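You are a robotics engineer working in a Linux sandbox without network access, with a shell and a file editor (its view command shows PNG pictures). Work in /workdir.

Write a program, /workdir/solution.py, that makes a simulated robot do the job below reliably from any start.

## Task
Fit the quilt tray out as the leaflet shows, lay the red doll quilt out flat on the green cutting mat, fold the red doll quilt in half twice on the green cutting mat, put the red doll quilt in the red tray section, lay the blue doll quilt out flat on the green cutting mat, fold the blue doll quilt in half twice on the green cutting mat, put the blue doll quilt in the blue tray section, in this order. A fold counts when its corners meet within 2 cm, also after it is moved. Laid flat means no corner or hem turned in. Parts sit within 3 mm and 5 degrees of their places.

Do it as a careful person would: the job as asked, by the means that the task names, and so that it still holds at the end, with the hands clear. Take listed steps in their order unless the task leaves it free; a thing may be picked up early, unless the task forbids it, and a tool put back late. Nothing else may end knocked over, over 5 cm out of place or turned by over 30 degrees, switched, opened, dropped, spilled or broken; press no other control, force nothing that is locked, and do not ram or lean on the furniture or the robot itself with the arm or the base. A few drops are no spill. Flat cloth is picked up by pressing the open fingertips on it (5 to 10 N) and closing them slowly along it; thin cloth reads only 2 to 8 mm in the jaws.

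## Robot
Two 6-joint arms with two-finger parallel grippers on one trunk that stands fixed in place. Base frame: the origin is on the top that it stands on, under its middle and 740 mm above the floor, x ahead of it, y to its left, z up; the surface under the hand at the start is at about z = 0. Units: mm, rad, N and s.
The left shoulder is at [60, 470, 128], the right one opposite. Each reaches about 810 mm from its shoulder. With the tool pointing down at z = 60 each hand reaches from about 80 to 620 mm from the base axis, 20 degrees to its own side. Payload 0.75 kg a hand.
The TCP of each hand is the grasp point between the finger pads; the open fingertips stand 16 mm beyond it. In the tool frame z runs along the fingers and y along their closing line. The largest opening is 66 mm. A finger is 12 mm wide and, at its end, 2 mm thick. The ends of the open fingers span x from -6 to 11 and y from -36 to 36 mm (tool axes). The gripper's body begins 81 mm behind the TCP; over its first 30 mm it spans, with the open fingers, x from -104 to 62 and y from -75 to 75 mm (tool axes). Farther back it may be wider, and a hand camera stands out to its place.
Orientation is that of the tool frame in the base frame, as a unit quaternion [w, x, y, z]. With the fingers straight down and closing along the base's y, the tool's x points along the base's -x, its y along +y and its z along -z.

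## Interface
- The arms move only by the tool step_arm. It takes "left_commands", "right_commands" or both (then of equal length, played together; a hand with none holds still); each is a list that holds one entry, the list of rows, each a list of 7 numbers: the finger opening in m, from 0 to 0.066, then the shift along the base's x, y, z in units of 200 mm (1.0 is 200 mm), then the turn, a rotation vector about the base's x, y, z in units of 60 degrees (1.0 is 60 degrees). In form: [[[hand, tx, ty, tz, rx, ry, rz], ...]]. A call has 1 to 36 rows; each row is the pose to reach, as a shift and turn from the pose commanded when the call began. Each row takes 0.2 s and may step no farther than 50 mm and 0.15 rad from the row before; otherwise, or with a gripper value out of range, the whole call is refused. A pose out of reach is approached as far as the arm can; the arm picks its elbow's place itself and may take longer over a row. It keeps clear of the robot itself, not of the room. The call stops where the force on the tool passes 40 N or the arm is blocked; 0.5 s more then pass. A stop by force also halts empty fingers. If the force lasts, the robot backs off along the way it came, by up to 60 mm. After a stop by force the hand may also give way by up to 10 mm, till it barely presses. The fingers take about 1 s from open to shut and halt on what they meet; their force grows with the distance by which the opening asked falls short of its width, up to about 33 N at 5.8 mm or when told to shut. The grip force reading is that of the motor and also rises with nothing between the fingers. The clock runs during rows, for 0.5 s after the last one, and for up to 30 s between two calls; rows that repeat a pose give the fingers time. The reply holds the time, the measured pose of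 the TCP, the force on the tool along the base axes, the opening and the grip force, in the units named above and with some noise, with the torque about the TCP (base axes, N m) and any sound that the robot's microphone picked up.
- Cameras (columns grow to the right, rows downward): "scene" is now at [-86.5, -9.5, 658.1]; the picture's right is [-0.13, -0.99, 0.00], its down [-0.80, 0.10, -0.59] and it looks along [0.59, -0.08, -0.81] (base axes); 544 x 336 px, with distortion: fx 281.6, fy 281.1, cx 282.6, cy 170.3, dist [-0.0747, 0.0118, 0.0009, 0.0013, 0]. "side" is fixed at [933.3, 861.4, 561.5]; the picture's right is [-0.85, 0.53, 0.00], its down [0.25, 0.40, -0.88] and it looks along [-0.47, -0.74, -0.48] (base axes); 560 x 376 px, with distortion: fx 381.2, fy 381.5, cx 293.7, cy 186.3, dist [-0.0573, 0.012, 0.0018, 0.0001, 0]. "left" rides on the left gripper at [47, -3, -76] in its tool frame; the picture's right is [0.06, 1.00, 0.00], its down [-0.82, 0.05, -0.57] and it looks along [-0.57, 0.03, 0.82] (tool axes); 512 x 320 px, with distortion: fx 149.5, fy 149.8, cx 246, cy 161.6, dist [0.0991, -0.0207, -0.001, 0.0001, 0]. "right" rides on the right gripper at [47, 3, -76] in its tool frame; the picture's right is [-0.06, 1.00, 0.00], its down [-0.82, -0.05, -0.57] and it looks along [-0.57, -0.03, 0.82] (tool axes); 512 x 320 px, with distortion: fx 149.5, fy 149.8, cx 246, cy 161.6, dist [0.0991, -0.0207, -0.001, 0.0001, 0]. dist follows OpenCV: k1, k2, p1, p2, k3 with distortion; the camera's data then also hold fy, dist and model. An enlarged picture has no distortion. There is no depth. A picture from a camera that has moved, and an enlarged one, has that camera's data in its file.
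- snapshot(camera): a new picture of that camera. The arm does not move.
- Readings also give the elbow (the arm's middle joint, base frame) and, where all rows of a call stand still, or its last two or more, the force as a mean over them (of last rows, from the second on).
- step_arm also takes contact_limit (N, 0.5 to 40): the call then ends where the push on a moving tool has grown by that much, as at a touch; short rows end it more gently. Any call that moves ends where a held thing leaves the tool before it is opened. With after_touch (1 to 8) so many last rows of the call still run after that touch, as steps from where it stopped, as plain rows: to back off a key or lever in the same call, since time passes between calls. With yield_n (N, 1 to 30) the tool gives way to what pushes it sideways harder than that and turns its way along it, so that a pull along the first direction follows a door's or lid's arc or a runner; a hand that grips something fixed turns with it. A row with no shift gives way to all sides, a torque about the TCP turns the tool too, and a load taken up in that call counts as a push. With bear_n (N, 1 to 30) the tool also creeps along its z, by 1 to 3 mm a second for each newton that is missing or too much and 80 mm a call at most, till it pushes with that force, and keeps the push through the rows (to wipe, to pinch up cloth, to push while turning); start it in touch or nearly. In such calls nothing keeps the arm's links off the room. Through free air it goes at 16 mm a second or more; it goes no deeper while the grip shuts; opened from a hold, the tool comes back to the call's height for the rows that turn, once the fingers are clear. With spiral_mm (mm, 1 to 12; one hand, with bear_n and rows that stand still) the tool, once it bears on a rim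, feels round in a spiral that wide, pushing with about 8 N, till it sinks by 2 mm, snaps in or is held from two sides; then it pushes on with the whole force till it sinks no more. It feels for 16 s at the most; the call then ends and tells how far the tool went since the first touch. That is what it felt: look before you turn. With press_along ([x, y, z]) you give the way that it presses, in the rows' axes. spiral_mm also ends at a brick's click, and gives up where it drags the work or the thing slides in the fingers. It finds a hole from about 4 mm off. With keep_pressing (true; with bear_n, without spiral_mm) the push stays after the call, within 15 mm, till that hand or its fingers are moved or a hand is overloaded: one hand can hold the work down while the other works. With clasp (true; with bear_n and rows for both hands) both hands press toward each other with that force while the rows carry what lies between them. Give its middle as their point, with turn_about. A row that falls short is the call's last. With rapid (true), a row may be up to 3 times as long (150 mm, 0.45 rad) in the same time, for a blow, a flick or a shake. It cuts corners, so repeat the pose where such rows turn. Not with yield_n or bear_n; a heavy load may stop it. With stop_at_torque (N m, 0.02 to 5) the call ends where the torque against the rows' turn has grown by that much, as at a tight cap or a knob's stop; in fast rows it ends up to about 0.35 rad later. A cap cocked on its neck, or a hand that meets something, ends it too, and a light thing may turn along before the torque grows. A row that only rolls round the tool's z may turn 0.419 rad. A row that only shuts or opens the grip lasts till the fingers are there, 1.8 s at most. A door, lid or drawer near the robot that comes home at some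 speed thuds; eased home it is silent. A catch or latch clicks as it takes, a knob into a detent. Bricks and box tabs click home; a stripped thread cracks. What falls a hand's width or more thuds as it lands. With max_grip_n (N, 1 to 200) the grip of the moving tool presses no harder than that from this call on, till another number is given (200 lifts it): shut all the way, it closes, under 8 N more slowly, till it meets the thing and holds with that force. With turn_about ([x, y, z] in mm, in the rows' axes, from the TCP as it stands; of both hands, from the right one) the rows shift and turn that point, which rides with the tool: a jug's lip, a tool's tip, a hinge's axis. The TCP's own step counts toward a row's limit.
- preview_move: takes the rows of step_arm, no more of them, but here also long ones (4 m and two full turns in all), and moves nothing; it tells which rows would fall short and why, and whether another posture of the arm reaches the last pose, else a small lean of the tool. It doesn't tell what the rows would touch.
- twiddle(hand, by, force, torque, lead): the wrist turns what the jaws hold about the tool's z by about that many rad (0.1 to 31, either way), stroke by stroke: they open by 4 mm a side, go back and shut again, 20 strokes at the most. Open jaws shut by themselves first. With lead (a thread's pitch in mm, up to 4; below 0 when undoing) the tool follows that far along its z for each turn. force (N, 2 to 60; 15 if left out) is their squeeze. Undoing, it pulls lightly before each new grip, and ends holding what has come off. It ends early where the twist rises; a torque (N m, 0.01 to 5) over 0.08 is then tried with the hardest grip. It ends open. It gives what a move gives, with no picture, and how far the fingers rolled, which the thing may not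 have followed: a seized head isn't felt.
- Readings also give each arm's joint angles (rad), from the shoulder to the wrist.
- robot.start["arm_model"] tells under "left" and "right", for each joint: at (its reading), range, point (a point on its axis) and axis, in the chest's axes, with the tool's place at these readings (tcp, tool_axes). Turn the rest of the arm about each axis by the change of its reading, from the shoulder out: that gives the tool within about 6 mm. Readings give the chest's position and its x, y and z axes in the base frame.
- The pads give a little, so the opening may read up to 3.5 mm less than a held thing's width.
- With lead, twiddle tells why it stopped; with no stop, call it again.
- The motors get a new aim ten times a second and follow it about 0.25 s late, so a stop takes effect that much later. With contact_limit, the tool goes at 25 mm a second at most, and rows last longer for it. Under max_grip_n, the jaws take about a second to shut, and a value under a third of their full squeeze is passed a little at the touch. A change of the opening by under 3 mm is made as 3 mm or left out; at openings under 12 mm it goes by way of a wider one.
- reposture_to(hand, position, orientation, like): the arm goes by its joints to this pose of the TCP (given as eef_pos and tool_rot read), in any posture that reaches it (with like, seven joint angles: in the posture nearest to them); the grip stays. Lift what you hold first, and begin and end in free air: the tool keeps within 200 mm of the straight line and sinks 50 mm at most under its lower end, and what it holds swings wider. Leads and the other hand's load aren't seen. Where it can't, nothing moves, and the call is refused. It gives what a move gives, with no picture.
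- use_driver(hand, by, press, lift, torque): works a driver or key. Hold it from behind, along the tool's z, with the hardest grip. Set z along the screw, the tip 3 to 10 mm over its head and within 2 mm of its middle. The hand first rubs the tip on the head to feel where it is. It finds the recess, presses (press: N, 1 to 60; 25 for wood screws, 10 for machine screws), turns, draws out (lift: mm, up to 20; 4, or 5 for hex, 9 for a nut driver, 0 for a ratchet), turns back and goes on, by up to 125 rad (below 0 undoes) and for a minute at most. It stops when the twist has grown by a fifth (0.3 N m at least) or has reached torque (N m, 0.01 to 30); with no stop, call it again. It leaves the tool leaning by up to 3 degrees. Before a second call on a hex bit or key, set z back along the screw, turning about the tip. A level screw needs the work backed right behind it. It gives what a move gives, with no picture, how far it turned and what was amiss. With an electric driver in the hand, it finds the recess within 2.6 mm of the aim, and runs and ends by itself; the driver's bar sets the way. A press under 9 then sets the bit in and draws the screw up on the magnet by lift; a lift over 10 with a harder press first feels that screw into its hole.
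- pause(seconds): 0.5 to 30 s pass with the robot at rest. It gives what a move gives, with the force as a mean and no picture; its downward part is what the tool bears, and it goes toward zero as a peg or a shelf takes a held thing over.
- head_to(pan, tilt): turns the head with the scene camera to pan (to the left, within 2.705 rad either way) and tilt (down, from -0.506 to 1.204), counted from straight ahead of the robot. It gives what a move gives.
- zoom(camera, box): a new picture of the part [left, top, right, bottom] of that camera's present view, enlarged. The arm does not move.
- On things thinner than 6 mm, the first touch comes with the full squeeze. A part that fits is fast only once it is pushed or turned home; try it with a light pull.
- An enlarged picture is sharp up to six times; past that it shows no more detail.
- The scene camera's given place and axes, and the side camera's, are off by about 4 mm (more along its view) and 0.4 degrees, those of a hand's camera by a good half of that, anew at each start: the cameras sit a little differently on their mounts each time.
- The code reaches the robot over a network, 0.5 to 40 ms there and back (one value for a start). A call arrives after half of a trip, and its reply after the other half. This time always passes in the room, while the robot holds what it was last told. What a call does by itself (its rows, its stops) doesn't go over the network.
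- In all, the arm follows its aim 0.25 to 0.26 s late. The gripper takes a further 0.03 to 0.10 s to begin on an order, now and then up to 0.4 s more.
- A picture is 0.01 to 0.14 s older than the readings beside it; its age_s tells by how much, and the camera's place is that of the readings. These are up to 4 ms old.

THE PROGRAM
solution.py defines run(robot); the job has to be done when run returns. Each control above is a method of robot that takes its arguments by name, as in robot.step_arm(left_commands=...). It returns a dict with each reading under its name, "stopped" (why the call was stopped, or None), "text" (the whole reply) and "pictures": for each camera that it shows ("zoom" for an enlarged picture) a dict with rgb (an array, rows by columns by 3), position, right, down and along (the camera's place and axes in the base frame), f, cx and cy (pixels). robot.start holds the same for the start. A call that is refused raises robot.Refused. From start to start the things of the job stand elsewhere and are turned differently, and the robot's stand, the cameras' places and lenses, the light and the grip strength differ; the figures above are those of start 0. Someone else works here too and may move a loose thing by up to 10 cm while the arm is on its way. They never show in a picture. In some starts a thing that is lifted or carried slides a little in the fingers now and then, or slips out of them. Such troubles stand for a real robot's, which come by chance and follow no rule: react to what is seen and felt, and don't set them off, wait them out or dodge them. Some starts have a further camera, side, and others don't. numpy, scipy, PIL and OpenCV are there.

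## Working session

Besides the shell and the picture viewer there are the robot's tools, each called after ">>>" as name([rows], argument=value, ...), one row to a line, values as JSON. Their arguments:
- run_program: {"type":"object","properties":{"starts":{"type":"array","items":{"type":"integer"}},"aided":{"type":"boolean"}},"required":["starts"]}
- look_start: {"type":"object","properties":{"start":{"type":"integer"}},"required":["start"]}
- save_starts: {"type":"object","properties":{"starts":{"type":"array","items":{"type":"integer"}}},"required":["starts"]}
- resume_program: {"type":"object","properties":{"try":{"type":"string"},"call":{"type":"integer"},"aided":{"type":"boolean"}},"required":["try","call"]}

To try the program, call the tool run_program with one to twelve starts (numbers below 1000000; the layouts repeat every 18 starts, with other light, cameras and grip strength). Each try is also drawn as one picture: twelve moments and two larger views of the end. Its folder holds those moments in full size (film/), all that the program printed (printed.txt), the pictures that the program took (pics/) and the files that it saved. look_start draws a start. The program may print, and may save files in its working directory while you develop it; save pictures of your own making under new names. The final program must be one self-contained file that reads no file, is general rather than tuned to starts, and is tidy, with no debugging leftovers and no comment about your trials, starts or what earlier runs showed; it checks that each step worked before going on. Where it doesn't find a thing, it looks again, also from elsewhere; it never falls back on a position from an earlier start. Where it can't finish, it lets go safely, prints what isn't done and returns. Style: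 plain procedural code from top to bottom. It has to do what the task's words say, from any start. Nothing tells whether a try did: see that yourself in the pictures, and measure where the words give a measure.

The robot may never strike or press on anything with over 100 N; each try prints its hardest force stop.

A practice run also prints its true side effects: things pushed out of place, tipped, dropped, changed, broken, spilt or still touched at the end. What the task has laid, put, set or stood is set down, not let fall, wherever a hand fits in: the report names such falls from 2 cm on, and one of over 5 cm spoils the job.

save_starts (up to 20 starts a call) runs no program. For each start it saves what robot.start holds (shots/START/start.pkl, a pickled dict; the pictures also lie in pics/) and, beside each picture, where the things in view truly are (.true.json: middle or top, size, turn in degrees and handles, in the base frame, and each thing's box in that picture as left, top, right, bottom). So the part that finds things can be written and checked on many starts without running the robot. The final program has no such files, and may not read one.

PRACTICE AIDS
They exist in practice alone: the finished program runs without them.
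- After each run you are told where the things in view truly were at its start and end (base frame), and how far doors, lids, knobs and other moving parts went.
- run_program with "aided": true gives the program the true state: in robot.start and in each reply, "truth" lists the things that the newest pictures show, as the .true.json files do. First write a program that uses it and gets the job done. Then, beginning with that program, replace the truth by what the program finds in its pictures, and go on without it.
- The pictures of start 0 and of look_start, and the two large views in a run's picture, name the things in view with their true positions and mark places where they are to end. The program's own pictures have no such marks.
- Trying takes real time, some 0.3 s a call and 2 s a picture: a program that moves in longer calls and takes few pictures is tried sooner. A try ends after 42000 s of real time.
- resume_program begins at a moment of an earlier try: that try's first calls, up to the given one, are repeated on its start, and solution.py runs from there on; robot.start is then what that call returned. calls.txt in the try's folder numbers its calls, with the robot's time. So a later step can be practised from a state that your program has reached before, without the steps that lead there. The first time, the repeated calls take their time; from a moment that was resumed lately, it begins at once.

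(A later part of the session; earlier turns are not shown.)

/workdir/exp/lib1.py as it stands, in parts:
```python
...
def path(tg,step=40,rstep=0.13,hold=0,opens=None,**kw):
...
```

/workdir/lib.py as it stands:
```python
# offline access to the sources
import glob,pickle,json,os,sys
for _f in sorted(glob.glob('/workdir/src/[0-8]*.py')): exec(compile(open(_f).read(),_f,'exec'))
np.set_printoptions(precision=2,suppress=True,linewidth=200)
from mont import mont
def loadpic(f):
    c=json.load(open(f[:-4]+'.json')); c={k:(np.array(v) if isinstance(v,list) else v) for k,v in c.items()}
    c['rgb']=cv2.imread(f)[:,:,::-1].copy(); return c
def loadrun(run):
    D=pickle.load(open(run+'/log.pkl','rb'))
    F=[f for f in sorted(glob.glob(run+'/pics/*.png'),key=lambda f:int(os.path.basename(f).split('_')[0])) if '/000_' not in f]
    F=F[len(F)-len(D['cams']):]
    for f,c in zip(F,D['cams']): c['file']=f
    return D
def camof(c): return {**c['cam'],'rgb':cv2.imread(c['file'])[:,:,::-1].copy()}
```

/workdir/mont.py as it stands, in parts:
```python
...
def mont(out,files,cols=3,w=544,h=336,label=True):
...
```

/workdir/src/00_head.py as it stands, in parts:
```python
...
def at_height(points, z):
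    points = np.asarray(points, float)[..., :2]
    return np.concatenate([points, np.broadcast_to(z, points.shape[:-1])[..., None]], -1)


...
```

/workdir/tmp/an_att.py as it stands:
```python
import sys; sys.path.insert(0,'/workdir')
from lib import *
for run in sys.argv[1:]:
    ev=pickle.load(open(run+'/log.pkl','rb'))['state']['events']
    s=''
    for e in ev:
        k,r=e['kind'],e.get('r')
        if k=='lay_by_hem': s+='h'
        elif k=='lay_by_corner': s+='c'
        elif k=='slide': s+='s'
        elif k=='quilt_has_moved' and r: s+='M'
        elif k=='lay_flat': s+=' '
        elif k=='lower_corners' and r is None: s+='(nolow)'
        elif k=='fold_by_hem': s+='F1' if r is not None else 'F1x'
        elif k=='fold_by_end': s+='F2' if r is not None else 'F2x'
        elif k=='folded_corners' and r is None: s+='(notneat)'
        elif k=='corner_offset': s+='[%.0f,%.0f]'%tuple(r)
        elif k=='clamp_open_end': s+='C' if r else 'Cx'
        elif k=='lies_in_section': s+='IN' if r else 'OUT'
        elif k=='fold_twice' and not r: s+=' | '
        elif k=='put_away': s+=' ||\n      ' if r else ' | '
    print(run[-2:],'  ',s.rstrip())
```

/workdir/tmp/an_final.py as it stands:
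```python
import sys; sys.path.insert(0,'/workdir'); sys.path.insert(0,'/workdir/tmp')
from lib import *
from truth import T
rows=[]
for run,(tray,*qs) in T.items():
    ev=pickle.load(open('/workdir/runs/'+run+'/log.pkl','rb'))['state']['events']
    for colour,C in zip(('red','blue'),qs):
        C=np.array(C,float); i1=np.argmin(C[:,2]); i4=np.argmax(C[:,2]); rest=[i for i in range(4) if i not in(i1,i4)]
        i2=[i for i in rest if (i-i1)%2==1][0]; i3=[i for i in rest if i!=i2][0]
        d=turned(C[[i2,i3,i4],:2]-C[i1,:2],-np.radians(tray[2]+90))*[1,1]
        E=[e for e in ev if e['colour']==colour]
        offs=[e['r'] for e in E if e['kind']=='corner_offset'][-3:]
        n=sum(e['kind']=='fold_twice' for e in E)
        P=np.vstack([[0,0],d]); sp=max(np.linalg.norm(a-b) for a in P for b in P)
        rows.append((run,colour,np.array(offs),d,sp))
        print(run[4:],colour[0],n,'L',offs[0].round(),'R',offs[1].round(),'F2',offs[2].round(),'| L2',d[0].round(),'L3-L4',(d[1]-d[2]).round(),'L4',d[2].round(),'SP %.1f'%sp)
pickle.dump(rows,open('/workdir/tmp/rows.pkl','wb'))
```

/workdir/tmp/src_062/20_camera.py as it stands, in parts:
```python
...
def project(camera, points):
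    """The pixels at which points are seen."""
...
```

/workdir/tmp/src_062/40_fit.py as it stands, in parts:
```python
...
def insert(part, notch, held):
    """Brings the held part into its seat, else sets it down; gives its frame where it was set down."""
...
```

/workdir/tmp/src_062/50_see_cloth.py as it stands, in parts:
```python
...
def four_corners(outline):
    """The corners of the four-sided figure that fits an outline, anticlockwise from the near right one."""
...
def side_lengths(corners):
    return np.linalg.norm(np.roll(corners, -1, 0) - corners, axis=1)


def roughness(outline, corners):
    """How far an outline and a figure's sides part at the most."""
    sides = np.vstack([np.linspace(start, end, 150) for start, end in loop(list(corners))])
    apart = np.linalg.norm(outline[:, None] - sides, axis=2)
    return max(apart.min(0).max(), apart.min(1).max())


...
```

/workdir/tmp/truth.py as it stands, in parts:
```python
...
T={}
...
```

```bash
cd /workdir && cat >> tmp/truth.py <<'E'
T['063_start77']=((372,-356,-90),[[206,-430,9],[207,-439,30],[205,-441,20],[213,-445,12]],[[404,-430,9],[401,-431,33],[411,-441,29],[409,-444,12]])
T['063_start78']=((378,-417,-89),[[215,-498,22],[215,-499,14],[214,-486,9],[215,-489,30]],[[419,-486,27],[421,-494,9],[419,-501,16],[416,-498,21]])
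T['063_start79']=((380,-368,-88),[[216,-449,9],[217,-453,31],[211,-456,19],[216,-462,16]],[[419,-439,9],[414,-432,29],[419,-448,24],[420,-447,16]])
T['063_start80']=((375,-362,-90),[[206,-442,27],[202,-437,9],[213,-453,10],[208,-449,20]],[[414,-446,20],[416,-449,15],[412,-434,9],[414,-439,28]])
T['063_start82']=((375,-368,-91),[[209,-449,19],[209,-451,13],[209,-439,9],[207,-442,29]],[[407,-442,29],[405,-442,11],[409,-455,16],[409,-454,22]])
T['063_start83']=((373,-412,-87),[[207,-503,23],[203,-500,14],[212,-499,9],[211,-498,32]],[[420,-500,12],[417,-494,25],[422,-486,34],[420,-487,9]])
T['063_start84']=((369,-363,-88),[[204,-452,20],[208,-456,12],[207,-442,9],[205,-446,29]],[[411,-432,9],[410,-435,28],[410,-445,19],[411,-447,12]])
T['063_start85']=((375,-371,-89),[[214,-455,30],[213,-448,9],[214,-464,13],[209,-462,25]],[[413,-442,9],[414,-447,31],[413,-455,26],[417,-458,13]])
T['063_start86']=((374,-380,-92),[[200,-460,22],[208,-467,14],[206,-453,10],[203,-454,31]],[[406,-453,29],[411,-452,11],[407,-461,18],[408,-460,24]])
T['063_start87']=((377,-427,-88),[[220,-515,31],[212,-508,9],[214,-521,13],[217,-524,23]],[[416,-508,14],[422,-509,26],[419,-496,36],[417,-498,9]])
T['063_start88']=((379,-425,-90),[[218,-492,32],[215,-494,9],[213,-502,13],[217,-506,22]],[[415,-498,9],[419,-503,28],[414,-511,23],[417,-514,13]])
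E
python3 tmp/an_final.py | grep -E 'start(7[7-9]|8)'; python3 tmp/an_att.py runs/063_*
```

```text
start77 r 3 L [-3. 13.] R [ 7. -6.] F2 [-4.  2.] | L2 [  7. -15.] L3-L4 [-2. -2.] L4 [ 1. -9.] SP 16.6
start77 b 2 L [ 5. 16.] R [ 1. -4.] F2 [ 2. -1.] | L2 [  5. -14.] L3-L4 [ 10. -10.] L4 [-3. -1.] SP 15.3
start78 r 3 L [-1. 11.] R [ 0. -4.] F2 [0. 2.] | L2 [  1. -13.] L3-L4 [-0. -9.] L4 [ 1. -3.] SP 13.0
start78 b 3 L [-6. 13.] R [-1.  1.] F2 [2. 5.] | L2 [-2. -7.] L3-L4 [ -3. -12.] L4 [-2.  8.] SP 15.0
start79 r 1 L [-7. 15.] R [ 5. -6.] F2 [-3. -1.] | L2 [ -0. -13.] L3-L4 [-6. -3.] L4 [ 1. -4.] SP 13.0
start79 b 2 L [-2. 11.] R [ 5. -4.] F2 [-1. -5.] | L2 [ 1. -8.] L3-L4 [  4. -16.] L4 [-5.  7.] SP 16.8
start80 r 2 L [ 1. 11.] R [ 5. -7.] F2 [-2.  4.] | L2 [ 11. -16.] L3-L4 [ 2. -7.] L4 [ 4. -5.] SP 19.4
start80 b 1 L [-2. 13.] R [ 1. -5.] F2 [-3.  4.] | L2 [  4. -15.] L3-L4 [ 0. -7.] L4 [ 2. -5.] SP 15.5
start82 r 1 L [ 2. 10.] R [ 1. -6.] F2 [-1.  1.] | L2 [  0. -12.] L3-L4 [ 2. -7.] L4 [-2. -3.] SP 12.0
start82 b 1 L [-4. 12.] R [ 3. -4.] F2 [ 0. -2.] | L2 [  4. -13.] L3-L4 [  2. -12.] L4 [2. 0.] SP 13.6
start83 r 2 L [-8. 15.] R [-2. -1.] F2 [-2.  2.] | L2 [-9. -1.] L3-L4 [-4. -5.] L4 [-1.  1.] SP 9.1
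start83 b 2 L [-6. 10.] R [ 0. -6.] F2 [0. 4.] | L2 [ -1. -13.] L3-L4 [-5. -8.] L4 [2. 1.] SP 14.1
start84 r 1 L [-5. 15.] R [ 0. -5.] F2 [-1.  1.] | L2 [  1. -14.] L3-L4 [-1. -6.] L4 [-2. -4.] SP 14.0
start84 b 1 L [-6. 14.] R [-2. -5.] F2 [-5.  2.] | L2 [ -1. -15.] L3-L4 [ -0. -10.] L4 [-1. -3.] SP 15.0
start85 r 2 L [-11.  12.] R [ 1. -5.] F2 [-3.  4.] | L2 [  1. -16.] L3-L4 [-5. -7.] L4 [ 1. -7.] SP 16.0
start85 b 1 L [ 0. 13.] R [ 2. -7.] F2 [-5.  1.] | L2 [  4. -16.] L3-L4 [-1. -8.] L4 [ 1. -5.] SP 16.5
start86 r 2 L [-5. 13.] R [-0. -4.] F2 [-1.  3.] | L2 [  2. -14.] L3-L4 [-3. -6.] L4 [-3. -1.] SP 14.1
start86 b 1 L [ 0. 12.] R [ 4. -5.] F2 [-1.  1.] | L2 [-4. -9.] L3-L4 [ 2. -7.] L4 [-5. -1.] SP 9.8
start87 r 2 L [-6. 14.] R [ 1. -5.] F2 [-3.  8.] | L2 [  2. -13.] L3-L4 [-3. -9.] L4 [ 8. -7.] SP 16.8
start87 b 8 L [-2. 12.] R [ 1. -4.] F2 [-0.  2.] | L2 [ -1. -10.] L3-L4 [  3. -13.] L4 [2. 2.] SP 13.3
start88 r 6 L [-5. 12.] R [ 4. -5.] F2 [1. 4.] | L2 [-2. -8.] L3-L4 [ -1. -14.] L4 [3. 2.] SP 14.0
start88 b 2 L [-8. 13.] R [-1. -7.] F2 [-3.  2.] | L2 [  2. -16.] L3-L4 [-5. -8.] L4 [ 4. -5.] SP 16.1
77    cchhhsh F1[inf,inf][4,-5] | hcccchhhh F1[4,5][-1,-1] | hh F1[-3,13][7,-6]sF2[-4,2]sCIN ||
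      cchhhhh F1[-6,14][3,-7]sF2[inf,inf] | hhchhhhhhsh F1[5,16][1,-4]sF2[2,-1]sCIN ||
78    chhh F1[-4,11][-2,-3]sF2[7,1] | hhh F1[-7,13][-0,-7]sF2[inf,inf] | hchhhh F1[-1,11][0,-4]sF2[0,2]sCIN ||
      cchh F1[inf,inf][0,-5] | hhhh F1[7,8][3,-4] | hh F1[-6,13][-1,1]sF2[2,5]sCIN ||
79    cchhh F1[-7,15][5,-6]sF2[-3,-1]sCIN ||
      cchsh F1[inf,inf][-0,-5] | hh F1[-2,11][5,-4]sF2[-1,-5]sCIN ||
80    chh F1[7,14][-2,-4] | hhhh F1[1,11][5,-7]sF2[-2,4]sCIN ||
      cchcchhhhhh F1[-2,13][1,-5]sF2[-3,4]sCIN ||
81    chhhhhhhhhhhhhhcchchchhhhhhhh
82    chhhhhh F1[2,10][1,-6]sF2[-1,1]sCIN ||
      cchhsh F1[-4,12][3,-4]sF2[0,-2]sCIN ||
83    chhh F1[8,12][-1,-4] | h F1[-8,15][-2,-1]sF2[-2,2]sCIN ||
      cchh F1[-4,12][-1,-5]sF2[inf,inf] | hhhhhh F1[-6,10][0,-6]sF2[0,4]sCIN ||
84    chhhsh F1[-5,15][0,-5]sF2[-1,1]sCIN ||
      ccchchh F1[-6,14][-2,-5]sF2[-5,2]sCIN ||
85    cchhhsh F1[-10,15][6,-10] | hh F1[-11,12][1,-5]sF2[-3,4]sCIN ||
      cch F1[0,13][2,-7]sF2[-5,1]sCIN ||
86    ccchhhshh F1[-1,8][-2,-4] | hhhh F1[-5,13][-0,-4]sF2[-1,3]sCIN ||
      chhhsh F1[0,12][4,-5]sF2[-1,1]sCIN ||
87    chh F1[-3,8][-1,-5] | hhhh F1[-6,14][1,-5]sF2[-3,8]sCIN ||
      cchhhh F1[0,10][13,-4] | hh F1[-3,13][inf,inf] | hhhhh F1[-4,17][13,-10] | hh F1[-3,16][7,-7]sF2[4,6] | cchhhhh F1[-6,13][inf,inf] | hh F1[-3,14][2,-6]sF2[14,9] | hhhhhhhsh F1[-7,11][-3,-4]sF2[4,11] | cchhchh F1[-2,12][1,-4]sF2[-0,2]sCIN ||
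88    chhcchhhsh F1[0,10][-1,-4]sF2[inf,inf] | hhhhchhhhh F1[-2,11][-3,-3]sF2[13,7] | hhhhsh F1[-5,13][5,-10] | hhhhhhh F1[-9,11][2,-10] | hhh F1[-0,12][2,-3]sF2[21,-9] | hhhshh F1[-5,12][4,-5]sF2[1,4]sCIN ||
      ccchh F1[-7,14][2,-7]sF2[inf,inf] | cchh F1[-8,13][-1,-7]sF2[-3,2]sCIN ||
```

View /workdir/runs/063_start81/film.png

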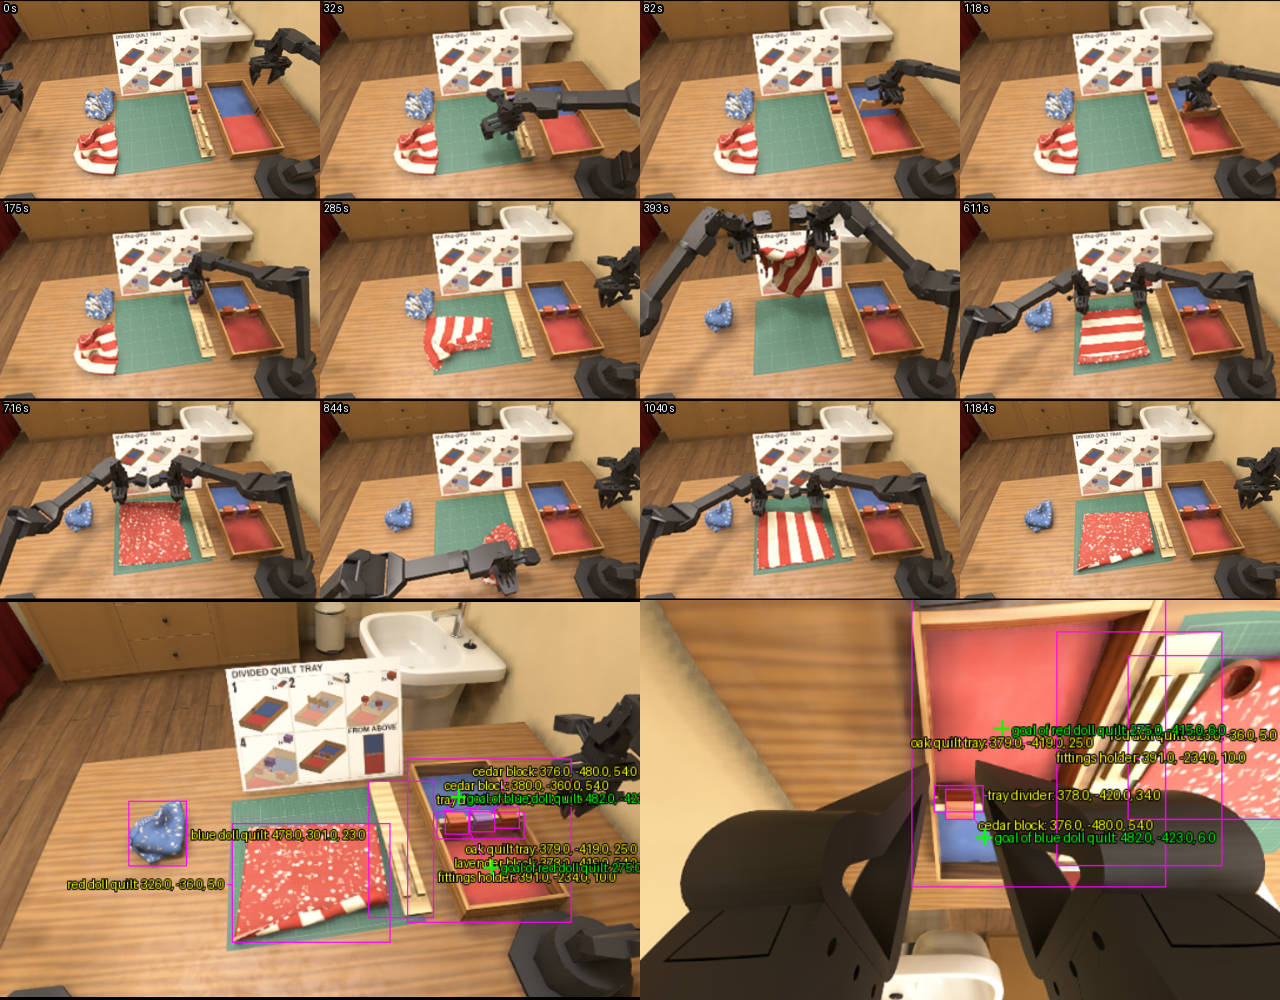

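```bash
cd /workdir && grep -E 'SEEN|PINCH|>> lay_by|>> slide' runs/063_start81/log.txt | cut -c1-220 | head -120; cat mont.py | head -40; ls runs/063_start81 runs/063_start81/pics | head -20
```

```text
[141 215s] SEEN [[172, 115], [436, 142], [353, 299], [228, 284]] [265. 178. 126. 179.] rough 26
[141 215s] >> lay_by_corner
[146 230s] PINCH {'left': ('(210.9 152.0 0.0 | -64.6 0.0 -0.0)', 7.7)}
[154 248s] SEEN [[237, 19], [539, 0], [208, 261], [131, 226]] [303. 422.  85. 232.] rough 148
[154 248s] >> lay_by_hem
[159 259s] PINCH {'left': ('(164.3 217.0 0.0 | -62.4 5.3 -10.2)', 4.3), 'right': ('(255.8 42.2 0.0 | 117.6 -5.3 10.2)', 6.5)}
[173 285s] SEEN [[276, -88], [414, -123], [464, 184], [235, 172]] [142. 311. 230. 262.] rough 46
[173 285s] >> lay_by_hem
[178 295s] PINCH {'left': ('(435.2 166.8 0.0 | -101.4 -0.0 -0.0)', 5.6), 'right': ('(382.8 -93.1 0.0 | 78.6 0.0 0.0)', 3.8)}
[187 314s] SEEN [[208, -154], [486, -227], [516, -41], [199, -141]] [288. 188. 333.  16.] rough 18
[192 329s] PINCH {'left': ('(450.6 136.3 0.0 | -40.5 0.0 -0.0)', 7.9)}
[197 341s] SEEN [[208, -154], [485, -227], [516, -41], [199, -141]] [287. 189. 332.  16.] rough 18
[197 341s] >> lay_by_hem
[202 351s] PINCH {'left': ('(482.7 -61.5 0.0 | -83.0 4.8 -38.7)', 6.5), 'right': ('(479.6 -172.2 0.0 | 88.4 0.8 29.8)', 0.0)}
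[213 377s] SEEN [[155, 178], [356, -81], [420, 66], [211, 264]] [327. 160. 288. 103.] rough 40
[213 377s] >> lay_by_hem
[218 389s] PINCH {'left': ('(209.5 209.3 0.0 | -67.7 6.1 -14.8)', 8.8), 'right': ('(275.5 48.2 0.0 | 112.3 -6.1 14.8)', 3.2)}
[233 414s] SEEN [[112, -98], [262, -189], [432, -77], [308, 123]] [176. 204. 235. 296.] rough 36
[233 414s] >> lay_by_hem
[238 425s] PINCH {'left': ('(312.6 70.6 0.0 | -133.0 -0.0 -0.0)', 5.6), 'right': ('(153.9 -99.3 0.0 | 47.0 0.0 0.0)', 5.9)}
[249 447s] SEEN [[181, -165], [470, -168], [491, 102], [192, 118]] [289. 271. 299. 283.] rough 10
[249 447s] >> lay_by_hem
[254 458s] PINCH {'left': ('(459.4 80.4 0.0 | -95.4 -0.0 -0.0)', 4.9), 'right': ('(437.2 -154.7 0.0 | 84.6 0.0 0.0)', 5.5)}
[266 480s] SEEN [[183, -118], [467, -168], [493, 111], [196, 144]] [288. 280. 299. 262.] rough 9
[266 480s] >> lay_by_hem
[271 490s] PINCH {'left': ('(457.1 90.6 0.0 | -95.4 -0.0 -0.0)', 6.6), 'right': ('(435.0 -141.7 0.0 | 84.6 0.0 0.0)', 2.3)}
[282 512s] SEEN [[192, -154], [483, -143], [494, 130], [195, 125]] [291. 273. 300. 280.] rough 9
[282 512s] >> lay_by_hem
[287 522s] PINCH {'left': ('(462.5 104.3 0.0 | -93.6 -0.0 -0.0)', 3.5), 'right': ('(447.6 -130.3 0.0 | 86.4 0.0 0.0)', 3.9)}
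[298 544s] SEEN [[173, -150], [461, -175], [482, 102], [184, 127]] [289. 278. 299. 277.] rough 9
[298 544s] >> lay_by_hem
[303 554s] PINCH {'left': ('(447.4 78.9 0.0 | -93.9 -0.2 -2.3)', 4.7), 'right': ('(431.8 -151.0 0.0 | 86.1 0.2 2.3)', 5.6)}
[314 575s] SEEN [[196, -166], [486, -159], [499, 113], [199, 118]] [290. 272. 300. 285.] rough 10
[314 575s] >> lay_by_hem
[319 585s] PINCH {'left': ('(466.7 91.1 0.0 | -93.3 -0.0 -0.0)', 5.9), 'right': ('(452.9 -145.0 0.0 | 86.7 0.0 0.0)', 5.2)}
[330 606s] SEEN [[213, -150], [462, -171], [477, 107], [220, 126]] [250. 278. 258. 277.] rough 9
[330 606s] >> lay_by_hem
[335 616s] PINCH {'left': ('(444.0 85.3 0.0 | -92.9 -0.1 -2.3)', 4.9), 'right': ('(432.5 -144.5 0.0 | 87.1 0.1 2.3)', 4.4)}
[346 638s] SEEN [[198, -164], [489, -162], [500, 112], [200, 119]] [290. 274. 300. 283.] rough 10
[346 638s] >> lay_by_hem
[351 648s] PINCH {'left': ('(468.7 92.0 0.0 | -93.3 -0.0 -0.0)', 5.5), 'right': ('(455.1 -145.6 0.0 | 86.7 0.0 0.0)', 5.3)}
[362 673s] SEEN [[213, -156], [464, -173], [481, 105], [222, 122]] [252. 278. 260. 278.] rough 8
[362 673s] >> lay_by_hem
[367 683s] PINCH {'left': ('(447.6 84.6 0.0 | -92.6 -0.1 -2.3)', 5.6), 'right': ('(437.0 -146.0 0.0 | 87.4 0.1 2.3)', 2.5)}
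[378 704s] SEEN [[197, -165], [485, -160], [501, 112], [201, 119]] [288. 273. 300. 284.] rough 10
[378 704s] >> lay_by_hem
[383 714s] PINCH {'left': ('(469.4 90.1 0.0 | -94.2 -0.0 -0.0)', 5.5), 'right': ('(452.0 -145.5 0.0 | 85.8 0.0 0.0)', 6.6)}
[394 736s] SEEN [[199, 81], [464, -18], [542, 193], [315, 151]] [283. 226. 231. 135.] rough 69
[394 736s] >> lay_by_corner
[399 751s] PINCH {'left': ('(243.4 86.6 0.0 | -64.4 0.0 -0.0)', 6.2)}
[407 769s] SEEN [[133, 90], [463, -121], [446, 64], [188, 240]] [392. 186. 312. 160.] rough 95
[407 769s] >> lay_by_corner
[412 786s] PINCH {'left': ('(430.6 -7.5 0.0 | -52.2 7.0 -9.1)', 6.2)}
[420 802s] SEEN [[294, -48], [527, -5], [152, 273], [142, 203]] [238. 467.  70. 293.] rough 139
[420 802s] >> lay_by_hem
[425 813s] PINCH {'left': ('(182.4 252.0 0.0 | -74.9 6.0 -22.1)', 2.5), 'right': ('(219.6 113.6 0.0 | 105.1 -6.0 22.1)', 4.9)}
[439 839s] SEEN [[111, -87], [294, -227], [414, -138], [151, -2]] [231. 149. 296.  94.] rough 39
[439 839s] >> lay_by_corner
[444 852s] PINCH {'left': ('(123.1 -97.9 0.0 | -83.7 0.3 -2.3)', 2.7)}
[452 870s] SEEN [[103, 194], [321, -30], [531, 35], [170, 224]] [312. 220. 408.  73.] rough 56
[452 870s] >> lay_by_hem
[457 882s] PINCH {'left': ('(361.7 93.3 0.0 | -43.2 21.7 -20.4)', 5.1), 'right': ('(443.7 16.2 0.0 | 111.0 -15.6 40.7)', 3.6)}
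[470 907s] SEEN [[120, -87], [261, -103], [448, 107], [319, 147]] [142. 282. 135. 307.] rough 61
[470 907s] >> lay_by_corner
[475 922s] PINCH {'left': ('(396.7 100.1 0.0 | -47.7 0.0 -0.0)', 6.2)}
[483 940s] SEEN [[293, -105], [437, -76], [213, 323], [132, 212]] [147. 457. 138. 355.] rough 97
[483 940s] >> lay_by_hem
[488 951s] PINCH {'left': ('(350.9 44.4 0.0 | -106.9 -8.0 -26.3)', 4.5), 'right': ('(315.7 -71.5 0.0 | 73.1 8.0 26.3)', 5.7)}
[498 973s] SEEN [[143, -133], [418, -134], [437, 155], [180, 160]] [275. 289. 258. 296.] rough 51
[498 973s] >> lay_by_hem
[503 983s] PINCH {'left': ('(405.5 131.1 0.0 | -91.9 -0.0 -0.0)', 4.3), 'right': ('(397.5 -108.8 0.0 | 88.1 0.0 0.0)', 6.8)}
[514 1004s] SEEN [[203, -171], [456, -164], [447, 134], [220, 128]] [253. 299. 227. 299.] rough 7
[514 1004s] >> lay_by_hem
[519 1014s] PINCH {'left': ('(417.6 112.7 0.0 | -89.3 0.0 -0.0)', 2.3), 'right': ('(420.6 -144.2 0.0 | 90.7 -0.0 0.0)', 5.6)}
[528 1034s] SEEN [[200, -174], [433, -163], [485, 127], [202, 129]] [234. 295. 283. 303.] rough 16
[528 1034s] >> lay_by_hem
[533 1044s] PINCH {'left': ('(448.0 105.6 0.0 | -95.7 -0.0 -0.0)', 5.9), 'right': ('(423.8 -136.6 0.0 | 84.3 0.0 0.0)', 7.2)}
[543 1065s] SEEN [[229, -175], [442, -198], [476, 100], [207, 129]] [214. 300. 270. 304.] rough 8
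[543 1065s] >> lay_by_hem
[548 1075s] PINCH {'left': ('(442.3 78.6 0.0 | -96.6 -0.0 -0.0)', 3.5), 'right': ('(413.5 -172.3 0.0 | 83.4 0.0 0.0)', 4.0)}
[559 1096s] SEEN [[197, -170], [427, -166], [492, 122], [205, 134]] [230. 296. 287. 303.] rough 11
[559 1096s] >> lay_by_hem
[564 1106s] PINCH {'left': ('(451.3 104.7 0.0 | -99.1 -0.0 -0.0)', 5.5), 'right': ('(412.1 -139.2 0.0 | 80.9 0.0 0.0)', 6.6)}
[573 1126s] SEEN [[238, -174], [441, -196], [477, 102], [210, 132]] [204. 301. 268. 307.] rough 7
[573 1126s] >> lay_by_hem
[578 1135s] PINCH {'left': ('(443.3 82.1 0.0 | -96.6 -0.0 -0.0)', 3.6), 'right': ('(414.3 -170.0 0.0 | 83.4 0.0 0.0)', 3.9)}
[587 1155s] SEEN [[205, -169], [433, -164], [491, 129], [204, 132]] [229. 299. 287. 301.] rough 14
[587 1155s] >> lay_by_hem
[592 1165s] PINCH {'left': ('(444.9 111.5 0.0 | -96.9 -0.0 -0.0)', 5.5), 'right': ('(415.4 -134.4 0.0 | 83.1 0.0 0.0)', 6.4)}
import cv2,sys,numpy as np
def mont(out,files,cols=3,w=544,h=336,label=True):
    ims=[]
    for f in files:
        im=cv2.imread(f) if isinstance(f,str) else f
        s=min(w/im.shape[1],h/im.shape[0])
        im=cv2.resize(im,None,fx=s,fy=s,interpolation=cv2.INTER_AREA if s<1 else cv2.INTER_CUBIC)
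        c=np.zeros((h,w,3),np.uint8); c[:min(h,im.shape[0]),:min(w,im.shape[1])]=im[:h,:w]
        if label and isinstance(f,str): cv2.putText(c,f.split('/')[-1][:-4],(3,14),0,0.5,(0,255,255),1)
        ims.append(c)
    while len(ims)%cols: ims.append(np.zeros((h,w,3),np.uint8))
    cv2.imwrite(out,np.vstack([np.hstack(ims[i:i+cols]) for i in range(0,len(ims),cols)]))
if __name__=='__main__':
    cols=int(sys.argv[1]); w=int(sys.argv[2]); h=int(sys.argv[3])
    mont('tmp/m.png',sys.argv[4:],cols,w,h)
runs/063_start81:
calls.txt
film
film.png
log.pkl
log.txt
pics
printed.txt
solution.py

runs/063_start81/pics:
000_left.json
000_left.png
000_right.json
000_right.png
000_scene.json
000_scene.png
000_side.json
000_side.png
002_scene.json
```

```bash
cd /workdir && cat lib.py | head -60; cat tmp/stowpics.py; ls tmp/*.py
```

```text
# offline access to the sources
import glob,pickle,json,os,sys
for _f in sorted(glob.glob('/workdir/src/[0-8]*.py')): exec(compile(open(_f).read(),_f,'exec'))
np.set_printoptions(precision=2,suppress=True,linewidth=200)
from mont import mont
def loadpic(f):
    c=json.load(open(f[:-4]+'.json')); c={k:(np.array(v) if isinstance(v,list) else v) for k,v in c.items()}
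    c['rgb']=cv2.imread(f)[:,:,::-1].copy(); return c
def loadrun(run):
    D=pickle.load(open(run+'/log.pkl','rb'))
    F=[f for f in sorted(glob.glob(run+'/pics/*.png'),key=lambda f:int(os.path.basename(f).split('_')[0])) if '/000_' not in f]
    F=F[len(F)-len(D['cams']):]
    for f,c in zip(F,D['cams']): c['file']=f
    return D
def camof(c): return {**c['cam'],'rgb':cv2.imread(c['file'])[:,:,::-1].copy()}
import sys; sys.path.insert(0,'.')
from lib import *
ims=[]
for run in sorted(glob.glob(sys.argv[1])):
    try: D=loadrun(run)
    except: continue
    for e in D['state'].get('events',[]):
        if e['kind']=='lay_flat': F=e['r']; w=side_lengths(F)[1]
        if e['kind']=='lies_in_section':
            c=D['cams'][e['k']]; im=cv2.imread(c['file']); cv2.putText(im,'%s %s w%.0f'%(run[-2:],e['colour'],w),(4,30),0,1.0,(0,255,255),2); ims.append(im)
mont('tmp/m.png',ims,5,380,300); print(len(ims))
tmp/an_att.py
tmp/an_elbow.py
tmp/an_elbow2.py
tmp/an_f1.py
tmp/an_final.py
tmp/an_new.py
tmp/an_pred.py
tmp/an_print.py
tmp/an_print2.py
tmp/an_print3.py
tmp/an_stage.py
tmp/c1.py
tmp/c2.py
tmp/crop.py
tmp/crop2.py
tmp/devc_055.py
tmp/dry.py
tmp/dry2.py
tmp/lu.py
tmp/lu2.py
tmp/mc.py
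tmp/pics_f1.py
tmp/ps.py
tmp/stowpics.py
tmp/t.py
tmp/t1.py
tmp/t10.py
tmp/t2.py
tmp/t3.py
tmp/t4.py
tmp/t5.py
tmp/t6.py
tmp/t7.py
tmp/t8.py
tmp/t9.py
tmp/truth.py
tmp/v.py
tmp/v1.py
tmp/v2.py
tmp/v3.py
tmp/v_print.py
```

```bash
cd /workdir && cat > tmp/v_flat.py <<'E'
import sys; sys.path.insert(0,'/workdir')
from lib import *
run=sys.argv[1]; lo,hi=int(sys.argv[2]),int(sys.argv[3])
D=loadrun(run); ims=[]
for c in D['cams']:
    if 'outline' in c and c['outline'] is not None and lo<=c['n']<=hi:
        cam=camof(c); im=cam['rgb'][:,:,::-1].copy(); o=c['outline']; F=four_corners(o)
        px=project(cam,at_height(o,7.0)).round().astype(np.int32); cv2.polylines(im,[px],True,(0,255,255),1)
        for p in project(cam,at_height(F,7.0)): cv2.circle(im,tuple(p.round().astype(int)),3,(255,0,255),-1)
        cv2.putText(im,'%d %s r%.0f'%(c['n'],side_lengths(F).round().astype(int),roughness(o,F)),(4,20),0,0.7,(0,255,255),2); ims.append(im)
print(len(ims),ims[0].shape)
mont('tmp/m.png',ims[:int(sys.argv[4])],3,600,440)
E
python3 tmp/v_flat.py runs/063_start81 245 400 9
```

```text
10 (333, 544, 3)
```

View /workdir/tmp/m.png

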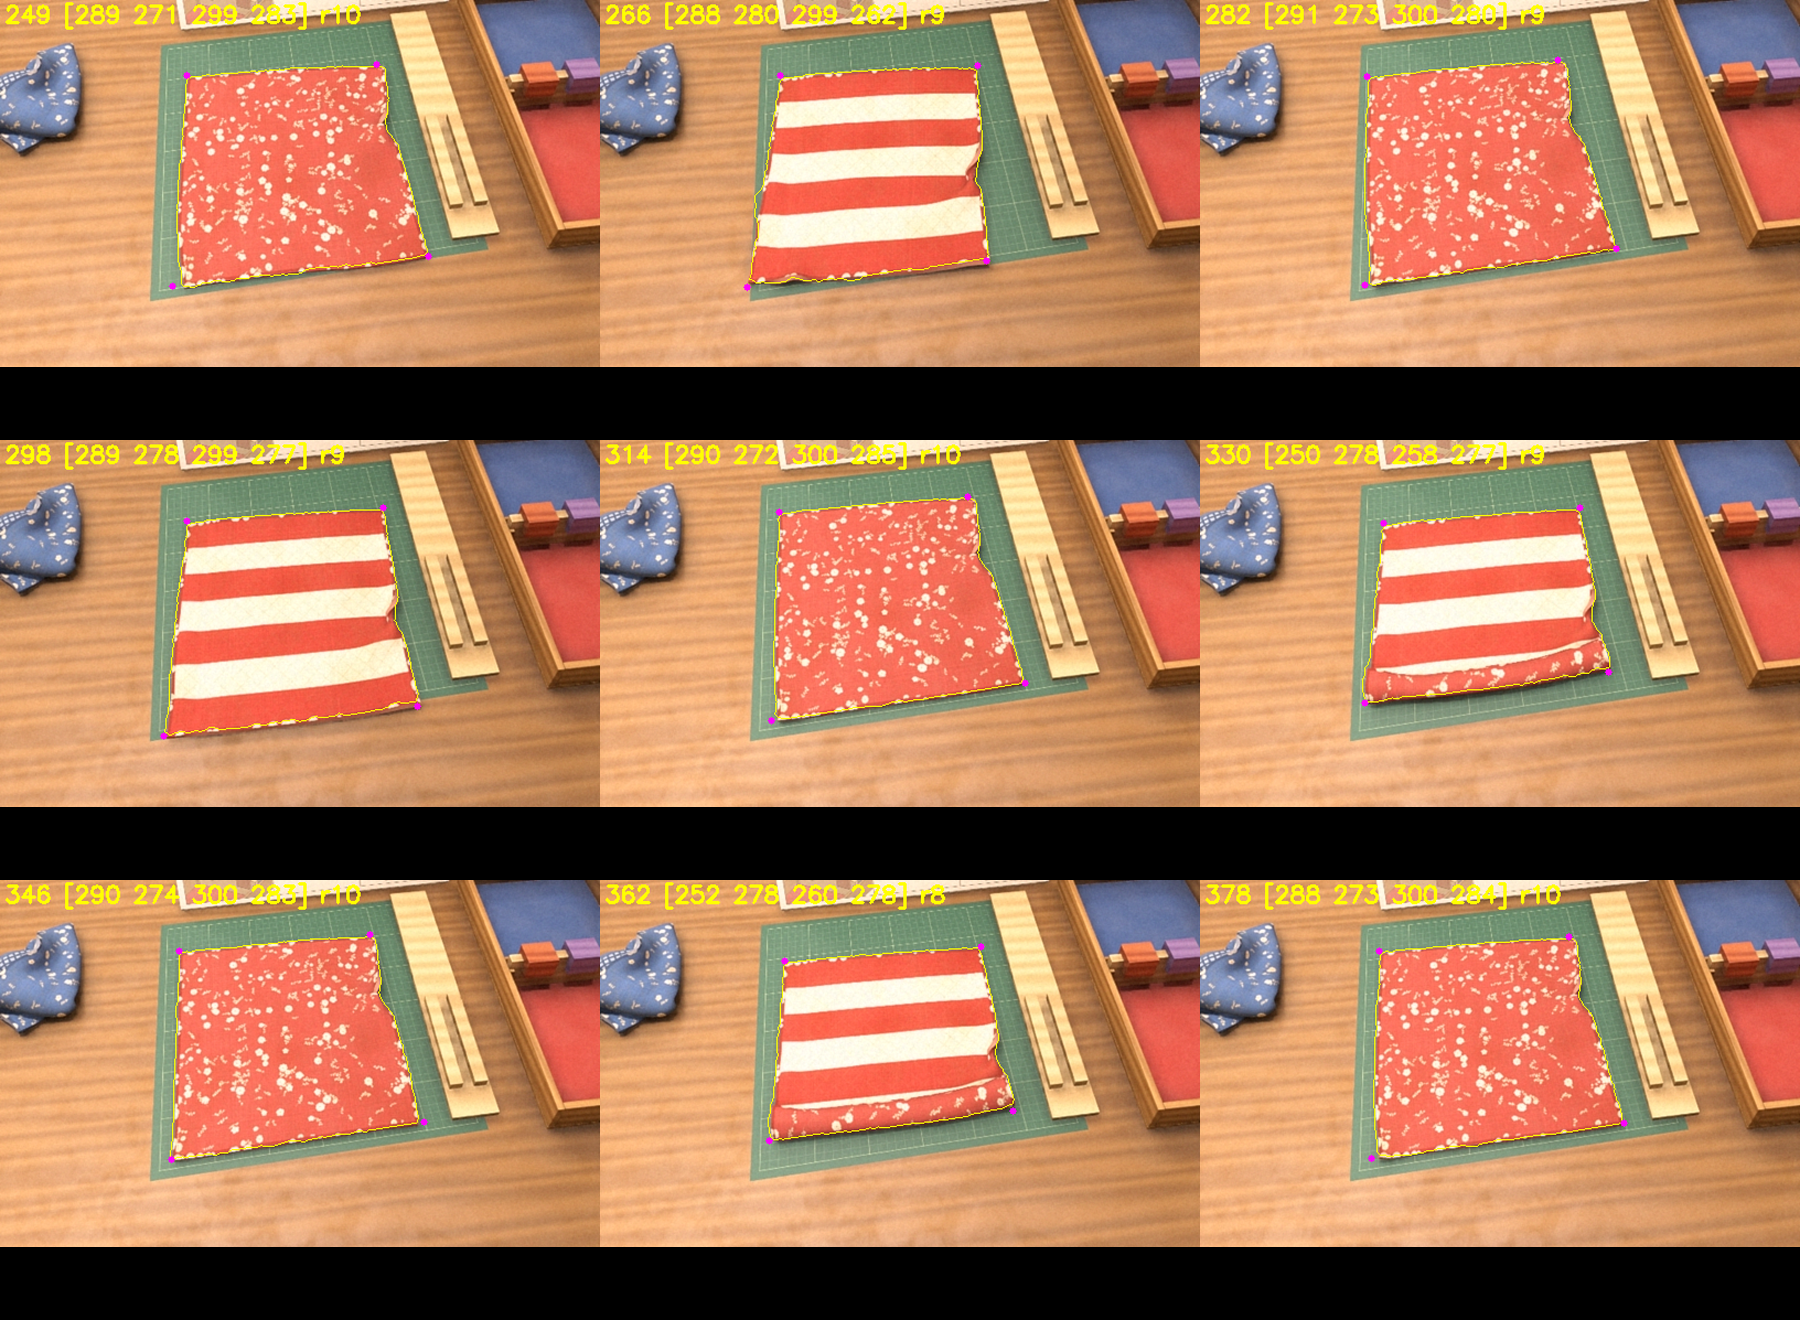

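```bash
cd /workdir && python3 tmp/v_flat.py runs/063_start81 490 700 9; sed -n '/^\[543 /,/^\[573 /p' runs/063_start81/log.txt | cut -c1-200
```

```text
7 (333, 544, 3)
[543 1065s]   pic 123 scene
[543 1065s] SEEN [[229, -175], [442, -198], [476, 100], [207, 129]] [214. 300. 270. 304.] rough 8
[543 1065s] >> lay_by_hem
[544 1070s]   move left (461.2 76.5 35.0 | -96.6 0.0 0.0) err (-5.4 4.0 -10.2 | -0.2 -1.0 0.1) F [-2.0, 2.5, 2.6] gap 38.0 
[544 1070s]   move right (432.4 -174.5 35.0 | 83.4 0.0 0.0) err (-4.2 -4.4 -4.0 | -0.1 -0.7 0.6) F [-1.5, -0.1, 2.0] gap 37.8 
[544 1070s] >> quilt_has_moved
[545 1070s]   pic 124 scene
[545 1070s] << quilt_has_moved False
[546 1071s]   move left (461.2 76.5 9.0 | -96.6 0.0 0.0) err (3.0 -1.7 2.1 | -0.0 -0.3 0.1) F [-8.6, 7.9, 0.0] gap 38.0 
[546 1071s]   move right (432.4 -174.5 9.0 | 83.4 0.0 0.0) err (0.6 -1.2 1.2 | -0.3 -0.1 -0.1) F [-4.8, -2.7, 1.9] gap 37.8 
[547 1073s]   hold left {'bear_n': 5.0, 'press_along': [0, 0, -1]} (467.2 72.0 4.1 | -96.7 0.4 -0.7) F [4.5, -4.4, 12.4] gap 38.4 1.5 
[547 1073s]   hold right {'bear_n': 5.0, 'press_along': [0, 0, -1]} (436.8 -172.3 4.3 | 83.2 0.8 0.4) F [-0.2, -0.8, 10.5] gap 38.0 0.7 
[548 1075s] PINCH {'left': ('(442.3 78.6 0.0 | -96.6 -0.0 -0.0)', 3.5), 'right': ('(413.5 -172.3 0.0 | 83.4 0.0 0.0)', 4.0)}
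[549 1076s]   move left (449.1 75.9 74.8 | -96.8 0.8 -0.9) err (-4.0 -1.2 -10.3 | -0.0 -1.1 1.0) F [0.1, -1.2, -3.2] gap 3.5 
[549 1076s]   move right (418.7 -171.6 74.3 | 83.1 0.8 0.4) err (-5.0 0.1 -10.8 | 0.3 -1.0 -0.8) F [0.3, 1.2, -5.5] gap 4.0 
[550 1079s]   move left (481.6 103.5 330.0 | -90.0 22.9 0.0) err (4.0 -3.6 0.1 | -0.1 11.9 -10.2) F [7.6, -8.4, 5.4] gap 2.6 
[550 1079s]   move right (481.6 -144.8 330.0 | 90.0 22.9 0.0) err (3.7 5.3 2.4 | 0.7 8.8 7.5) F [-0.7, -0.8, -4.7] gap 3.8 
[551 1080s]   move left (485.6 109.2 330.0 | -90.1 34.8 -10.2) err (-0.2 -3.3 -0.3 | -0.4 0.0 -0.7) F [10.4, -12.8, 8.2] gap 2.6 
[551 1080s]   move right (485.3 -148.8 332.5 | 90.7 31.7 7.5) err (-1.1 4.5 -3.5 | 0.1 -0.2 0.2) F [12.2, 14.0, 9.4] gap 3.8 
[552 1081s]   move left (485.5 109.8 329.7 | -90.5 34.8 -10.9) err (-2.4 -3.2 -0.4 | -0.4 -0.2 -0.4) F [10.3, -12.9, 8.3] gap 2.6 
[552 1081s]   move right (484.3 -148.2 329.0 | 90.9 31.5 7.7) err (-1.3 3.0 -1.1 | 0.3 -0.1 0.3) F [12.2, 14.4, 9.1] gap 3.8 
[553 1082s]   move left (483.0 100.6 329.3 | -90.9 34.6 -11.3) err (1.0 4.2 2.0 | 0.3 0.5 0.1) F [-5.8, 5.7, -5.3] gap 2.6 
[553 1082s]   move right (483.0 -139.2 328.0 | 91.2 31.4 8.0) err (1.4 -5.8 1.8 | -0.4 -0.2 -0.5) F [-10.2, -9.4, -9.0] gap 3.8 
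[554 1084s]   move left (536.6 104.3 272.0 | -90.0 22.9 0.0) err (0.2 0.5 -1.0 | -0.0 11.5 -9.5) F [-10.4, 7.9, -6.2] gap 2.6 
[554 1084s]   move right (536.6 -145.6 272.0 | 90.0 22.9 0.0) err (2.2 0.8 -0.0 | 0.2 8.7 6.0) F [-10.2, -8.2, -6.8] gap 3.8 
[555 1088s]   move left (235.6 104.3 12.0 | -90.0 22.9 0.0) err (-6.6 2.0 9.3 | -0.5 1.2 -0.0) F [0.1, -5.3, 2.8] gap 2.6 
[555 1088s]   move right (235.6 -145.6 12.0 | 90.0 22.9 0.0) err (-6.8 -3.0 8.9 | -0.2 1.2 0.2) F [0.5, 6.7, 2.8] gap 3.8 
[556 1090s]   hold left {} (230.7 110.3 19.0 | -89.9 24.3 0.6) F [0.2, -0.3, 2.4] gap 23.7 0.0 
[556 1090s]   hold right {} (228.0 -146.7 20.7 | 90.3 24.1 0.7) F [0.1, -1.1, 0.4] gap 23.8 0.1 
[557 1091s]   move left (206.0 109.7 73.7 | -89.9 24.3 0.6) err (5.9 2.0 0.6 | 0.5 -0.3 0.5) F [0.4, -0.4, -4.7] gap 23.7 
[557 1091s]   move right (203.5 -147.5 75.4 | 90.3 24.1 0.7) err (6.6 -8.4 -1.0 | -0.9 -0.1 -1.2) F [0.3, -0.6, -5.1] gap 23.8 
[557 1091s] << lay_by_hem None
[558 1096s]   move left (250.0 490.0 200.0 | 0.0 0.0 0.0) err (0.8 -3.2 3.1 | 0.5 -0.0 0.2) F [-4.2, 0.0, -3.2] gap 23.7 
[558 1096s]   move right (250.0 -490.0 200.0 | 0.0 0.0 0.0) err (-3.8 2.1 -0.9 | -0.0 -0.2 -0.2) F [-4.0, 0.9, -5.8] gap 23.8 
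[559 1096s]   pic 125 scene
[559 1096s] SEEN [[197, -170], [427, -166], [492, 122], [205, 134]] [230. 296. 287. 303.] rough 11
[559 1096s] >> lay_by_hem
[560 1101s]   move left (470.0 101.7 35.0 | -99.1 0.0 0.0) err (-4.3 2.8 -9.8 | -0.5 -1.2 -0.6) F [1.4, 0.0, 3.5] gap 37.6 
[560 1101s]   move right (430.9 -142.2 35.0 | 80.9 0.0 0.0) err (0.6 -2.8 -2.3 | -0.4 -0.6 0.2) F [2.3, 1.6, 2.9] gap 37.8 
[560 1101s] >> quilt_has_moved
[561 1101s]   pic 126 scene
[561 1101s] << quilt_has_moved False
[562 1102s]   move left (470.0 101.7 9.0 | -99.1 0.0 0.0) err (0.5 -0.9 -0.7 | -0.0 0.1 0.2) F [-8.9, 7.5, 1.0] gap 37.6 
[562 1102s]   move right (430.9 -142.2 9.0 | 80.9 0.0 0.0) err (-0.7 -0.2 -0.5 | 0.0 0.0 0.0) F [1.9, 1.3, 5.3] gap 38.0 
[563 1104s]   hold left {'bear_n': 5.0, 'press_along': [0, 0, -1]} (473.5 98.0 4.2 | -99.2 0.8 -0.4) F [-3.5, 3.6, 9.0] gap 38.0 1.3 
[563 1104s]   hold right {'bear_n': 5.0, 'press_along': [0, 0, -1]} (430.6 -141.9 6.7 | 80.9 0.2 0.2) F [0.0, -2.0, 8.6] gap 38.0 0.5 
[564 1106s] PINCH {'left': ('(451.3 104.7 0.0 | -99.1 -0.0 -0.0)', 5.5), 'right': ('(412.1 -139.2 0.0 | 80.9 0.0 0.0)', 6.6)}
[565 1108s]   move left (456.8 103.0 74.8 | -99.2 0.9 -0.4) err (-4.6 1.4 -11.5 | 0.1 -1.0 0.9) F [3.0, -2.5, -4.5] gap 5.6 
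[565 1108s]   move right (416.9 -140.4 77.4 | 80.6 0.8 0.2) err (-4.0 0.9 -7.7 | 0.6 -0.7 -0.6) F [-0.2, 0.3, -4.3] gap 5.3 
[566 1110s]   move left (481.6 102.9 330.0 | -90.0 22.9 0.0) err (4.7 -6.4 3.4 | -0.7 11.9 -10.3) F [-0.3, -0.1, -3.7] gap 5.5 
[566 1110s]   move right (481.6 -144.2 330.0 | 90.0 22.9 0.0) err (2.2 6.5 -1.8 | 0.8 8.4 7.3) F [2.8, 3.0, -0.9] gap 5.2 
[567 1112s]   move left (486.5 106.5 333.6 | -90.7 34.8 -10.3) err (-1.1 -1.5 -0.2 | 0.1 1.0 -0.9) F [10.2, -11.5, 7.7] gap 5.5 
[567 1112s]   move right (483.7 -147.7 328.0 | 90.8 31.4 7.3) err (-1.0 0.5 1.9 | -0.1 0.3 0.1) F [11.3, 12.0, 10.5] gap 5.2 
[568 1113s]   move left (536.6 105.4 272.0 | -90.0 22.9 0.0) err (-0.5 4.6 -3.2 | -0.0 11.9 -9.4) F [-8.4, 7.1, -3.8] gap 5.5 
[568 1113s]   move right (536.6 -146.7 272.0 | 90.0 22.9 0.0) err (-3.0 -1.2 2.1 | 0.1 8.1 6.1) F [-10.6, -8.3, -6.8] gap 5.2 
[569 1117s]   move left (235.6 105.4 12.0 | -90.0 22.9 0.0) err (-1.4 5.3 11.9 | -0.1 1.3 0.0) F [0.7, -2.0, 2.6] gap 5.5 
[569 1117s]   move right (235.6 -146.7 12.0 | 90.0 22.9 0.0) err (2.0 -4.5 4.3 | -0.3 1.2 -0.2) F [1.1, 3.9, 2.9] gap 5.2 
[570 1119s]   hold left {} (234.0 111.1 22.8 | -90.1 24.0 0.2) F [-0.4, 1.5, 2.0] gap 24.4 0.0 
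[570 1119s]   hold right {} (237.4 -151.1 16.0 | 89.8 24.2 0.1) F [0.2, 1.6, 0.1] gap 24.2 0.1 
[571 1120s]   move left (209.5 110.9 77.6 | -90.1 24.0 0.2) err (1.2 -2.6 -0.1 | 0.4 0.2 0.1) F [0.8, -1.3, -5.3] gap 24.4 
[571 1120s]   move right (212.8 -151.1 70.7 | 89.8 24.2 0.1) err (0.7 -3.2 1.2 | -0.2 0.1 -0.3) F [-0.2, 0.0, -5.4] gap 24.2 
[571 1120s] << lay_by_hem None
[572 1126s]   move left (250.0 490.0 200.0 | 0.0 0.0 0.0) err (0.6 -3.0 2.2 | 0.3 -0.0 0.2) F [-3.9, -0.9, -3.9] gap 24.4 
[572 1126s]   move right (250.0 -490.0 200.0 | 0.0 0.0 0.0) err (-1.1 5.3 2.7 | -0.5 -0.4 0.1) F [-3.8, 0.2, -4.4] gap 24.2 
[573 1126s]   pic 127 scene
```

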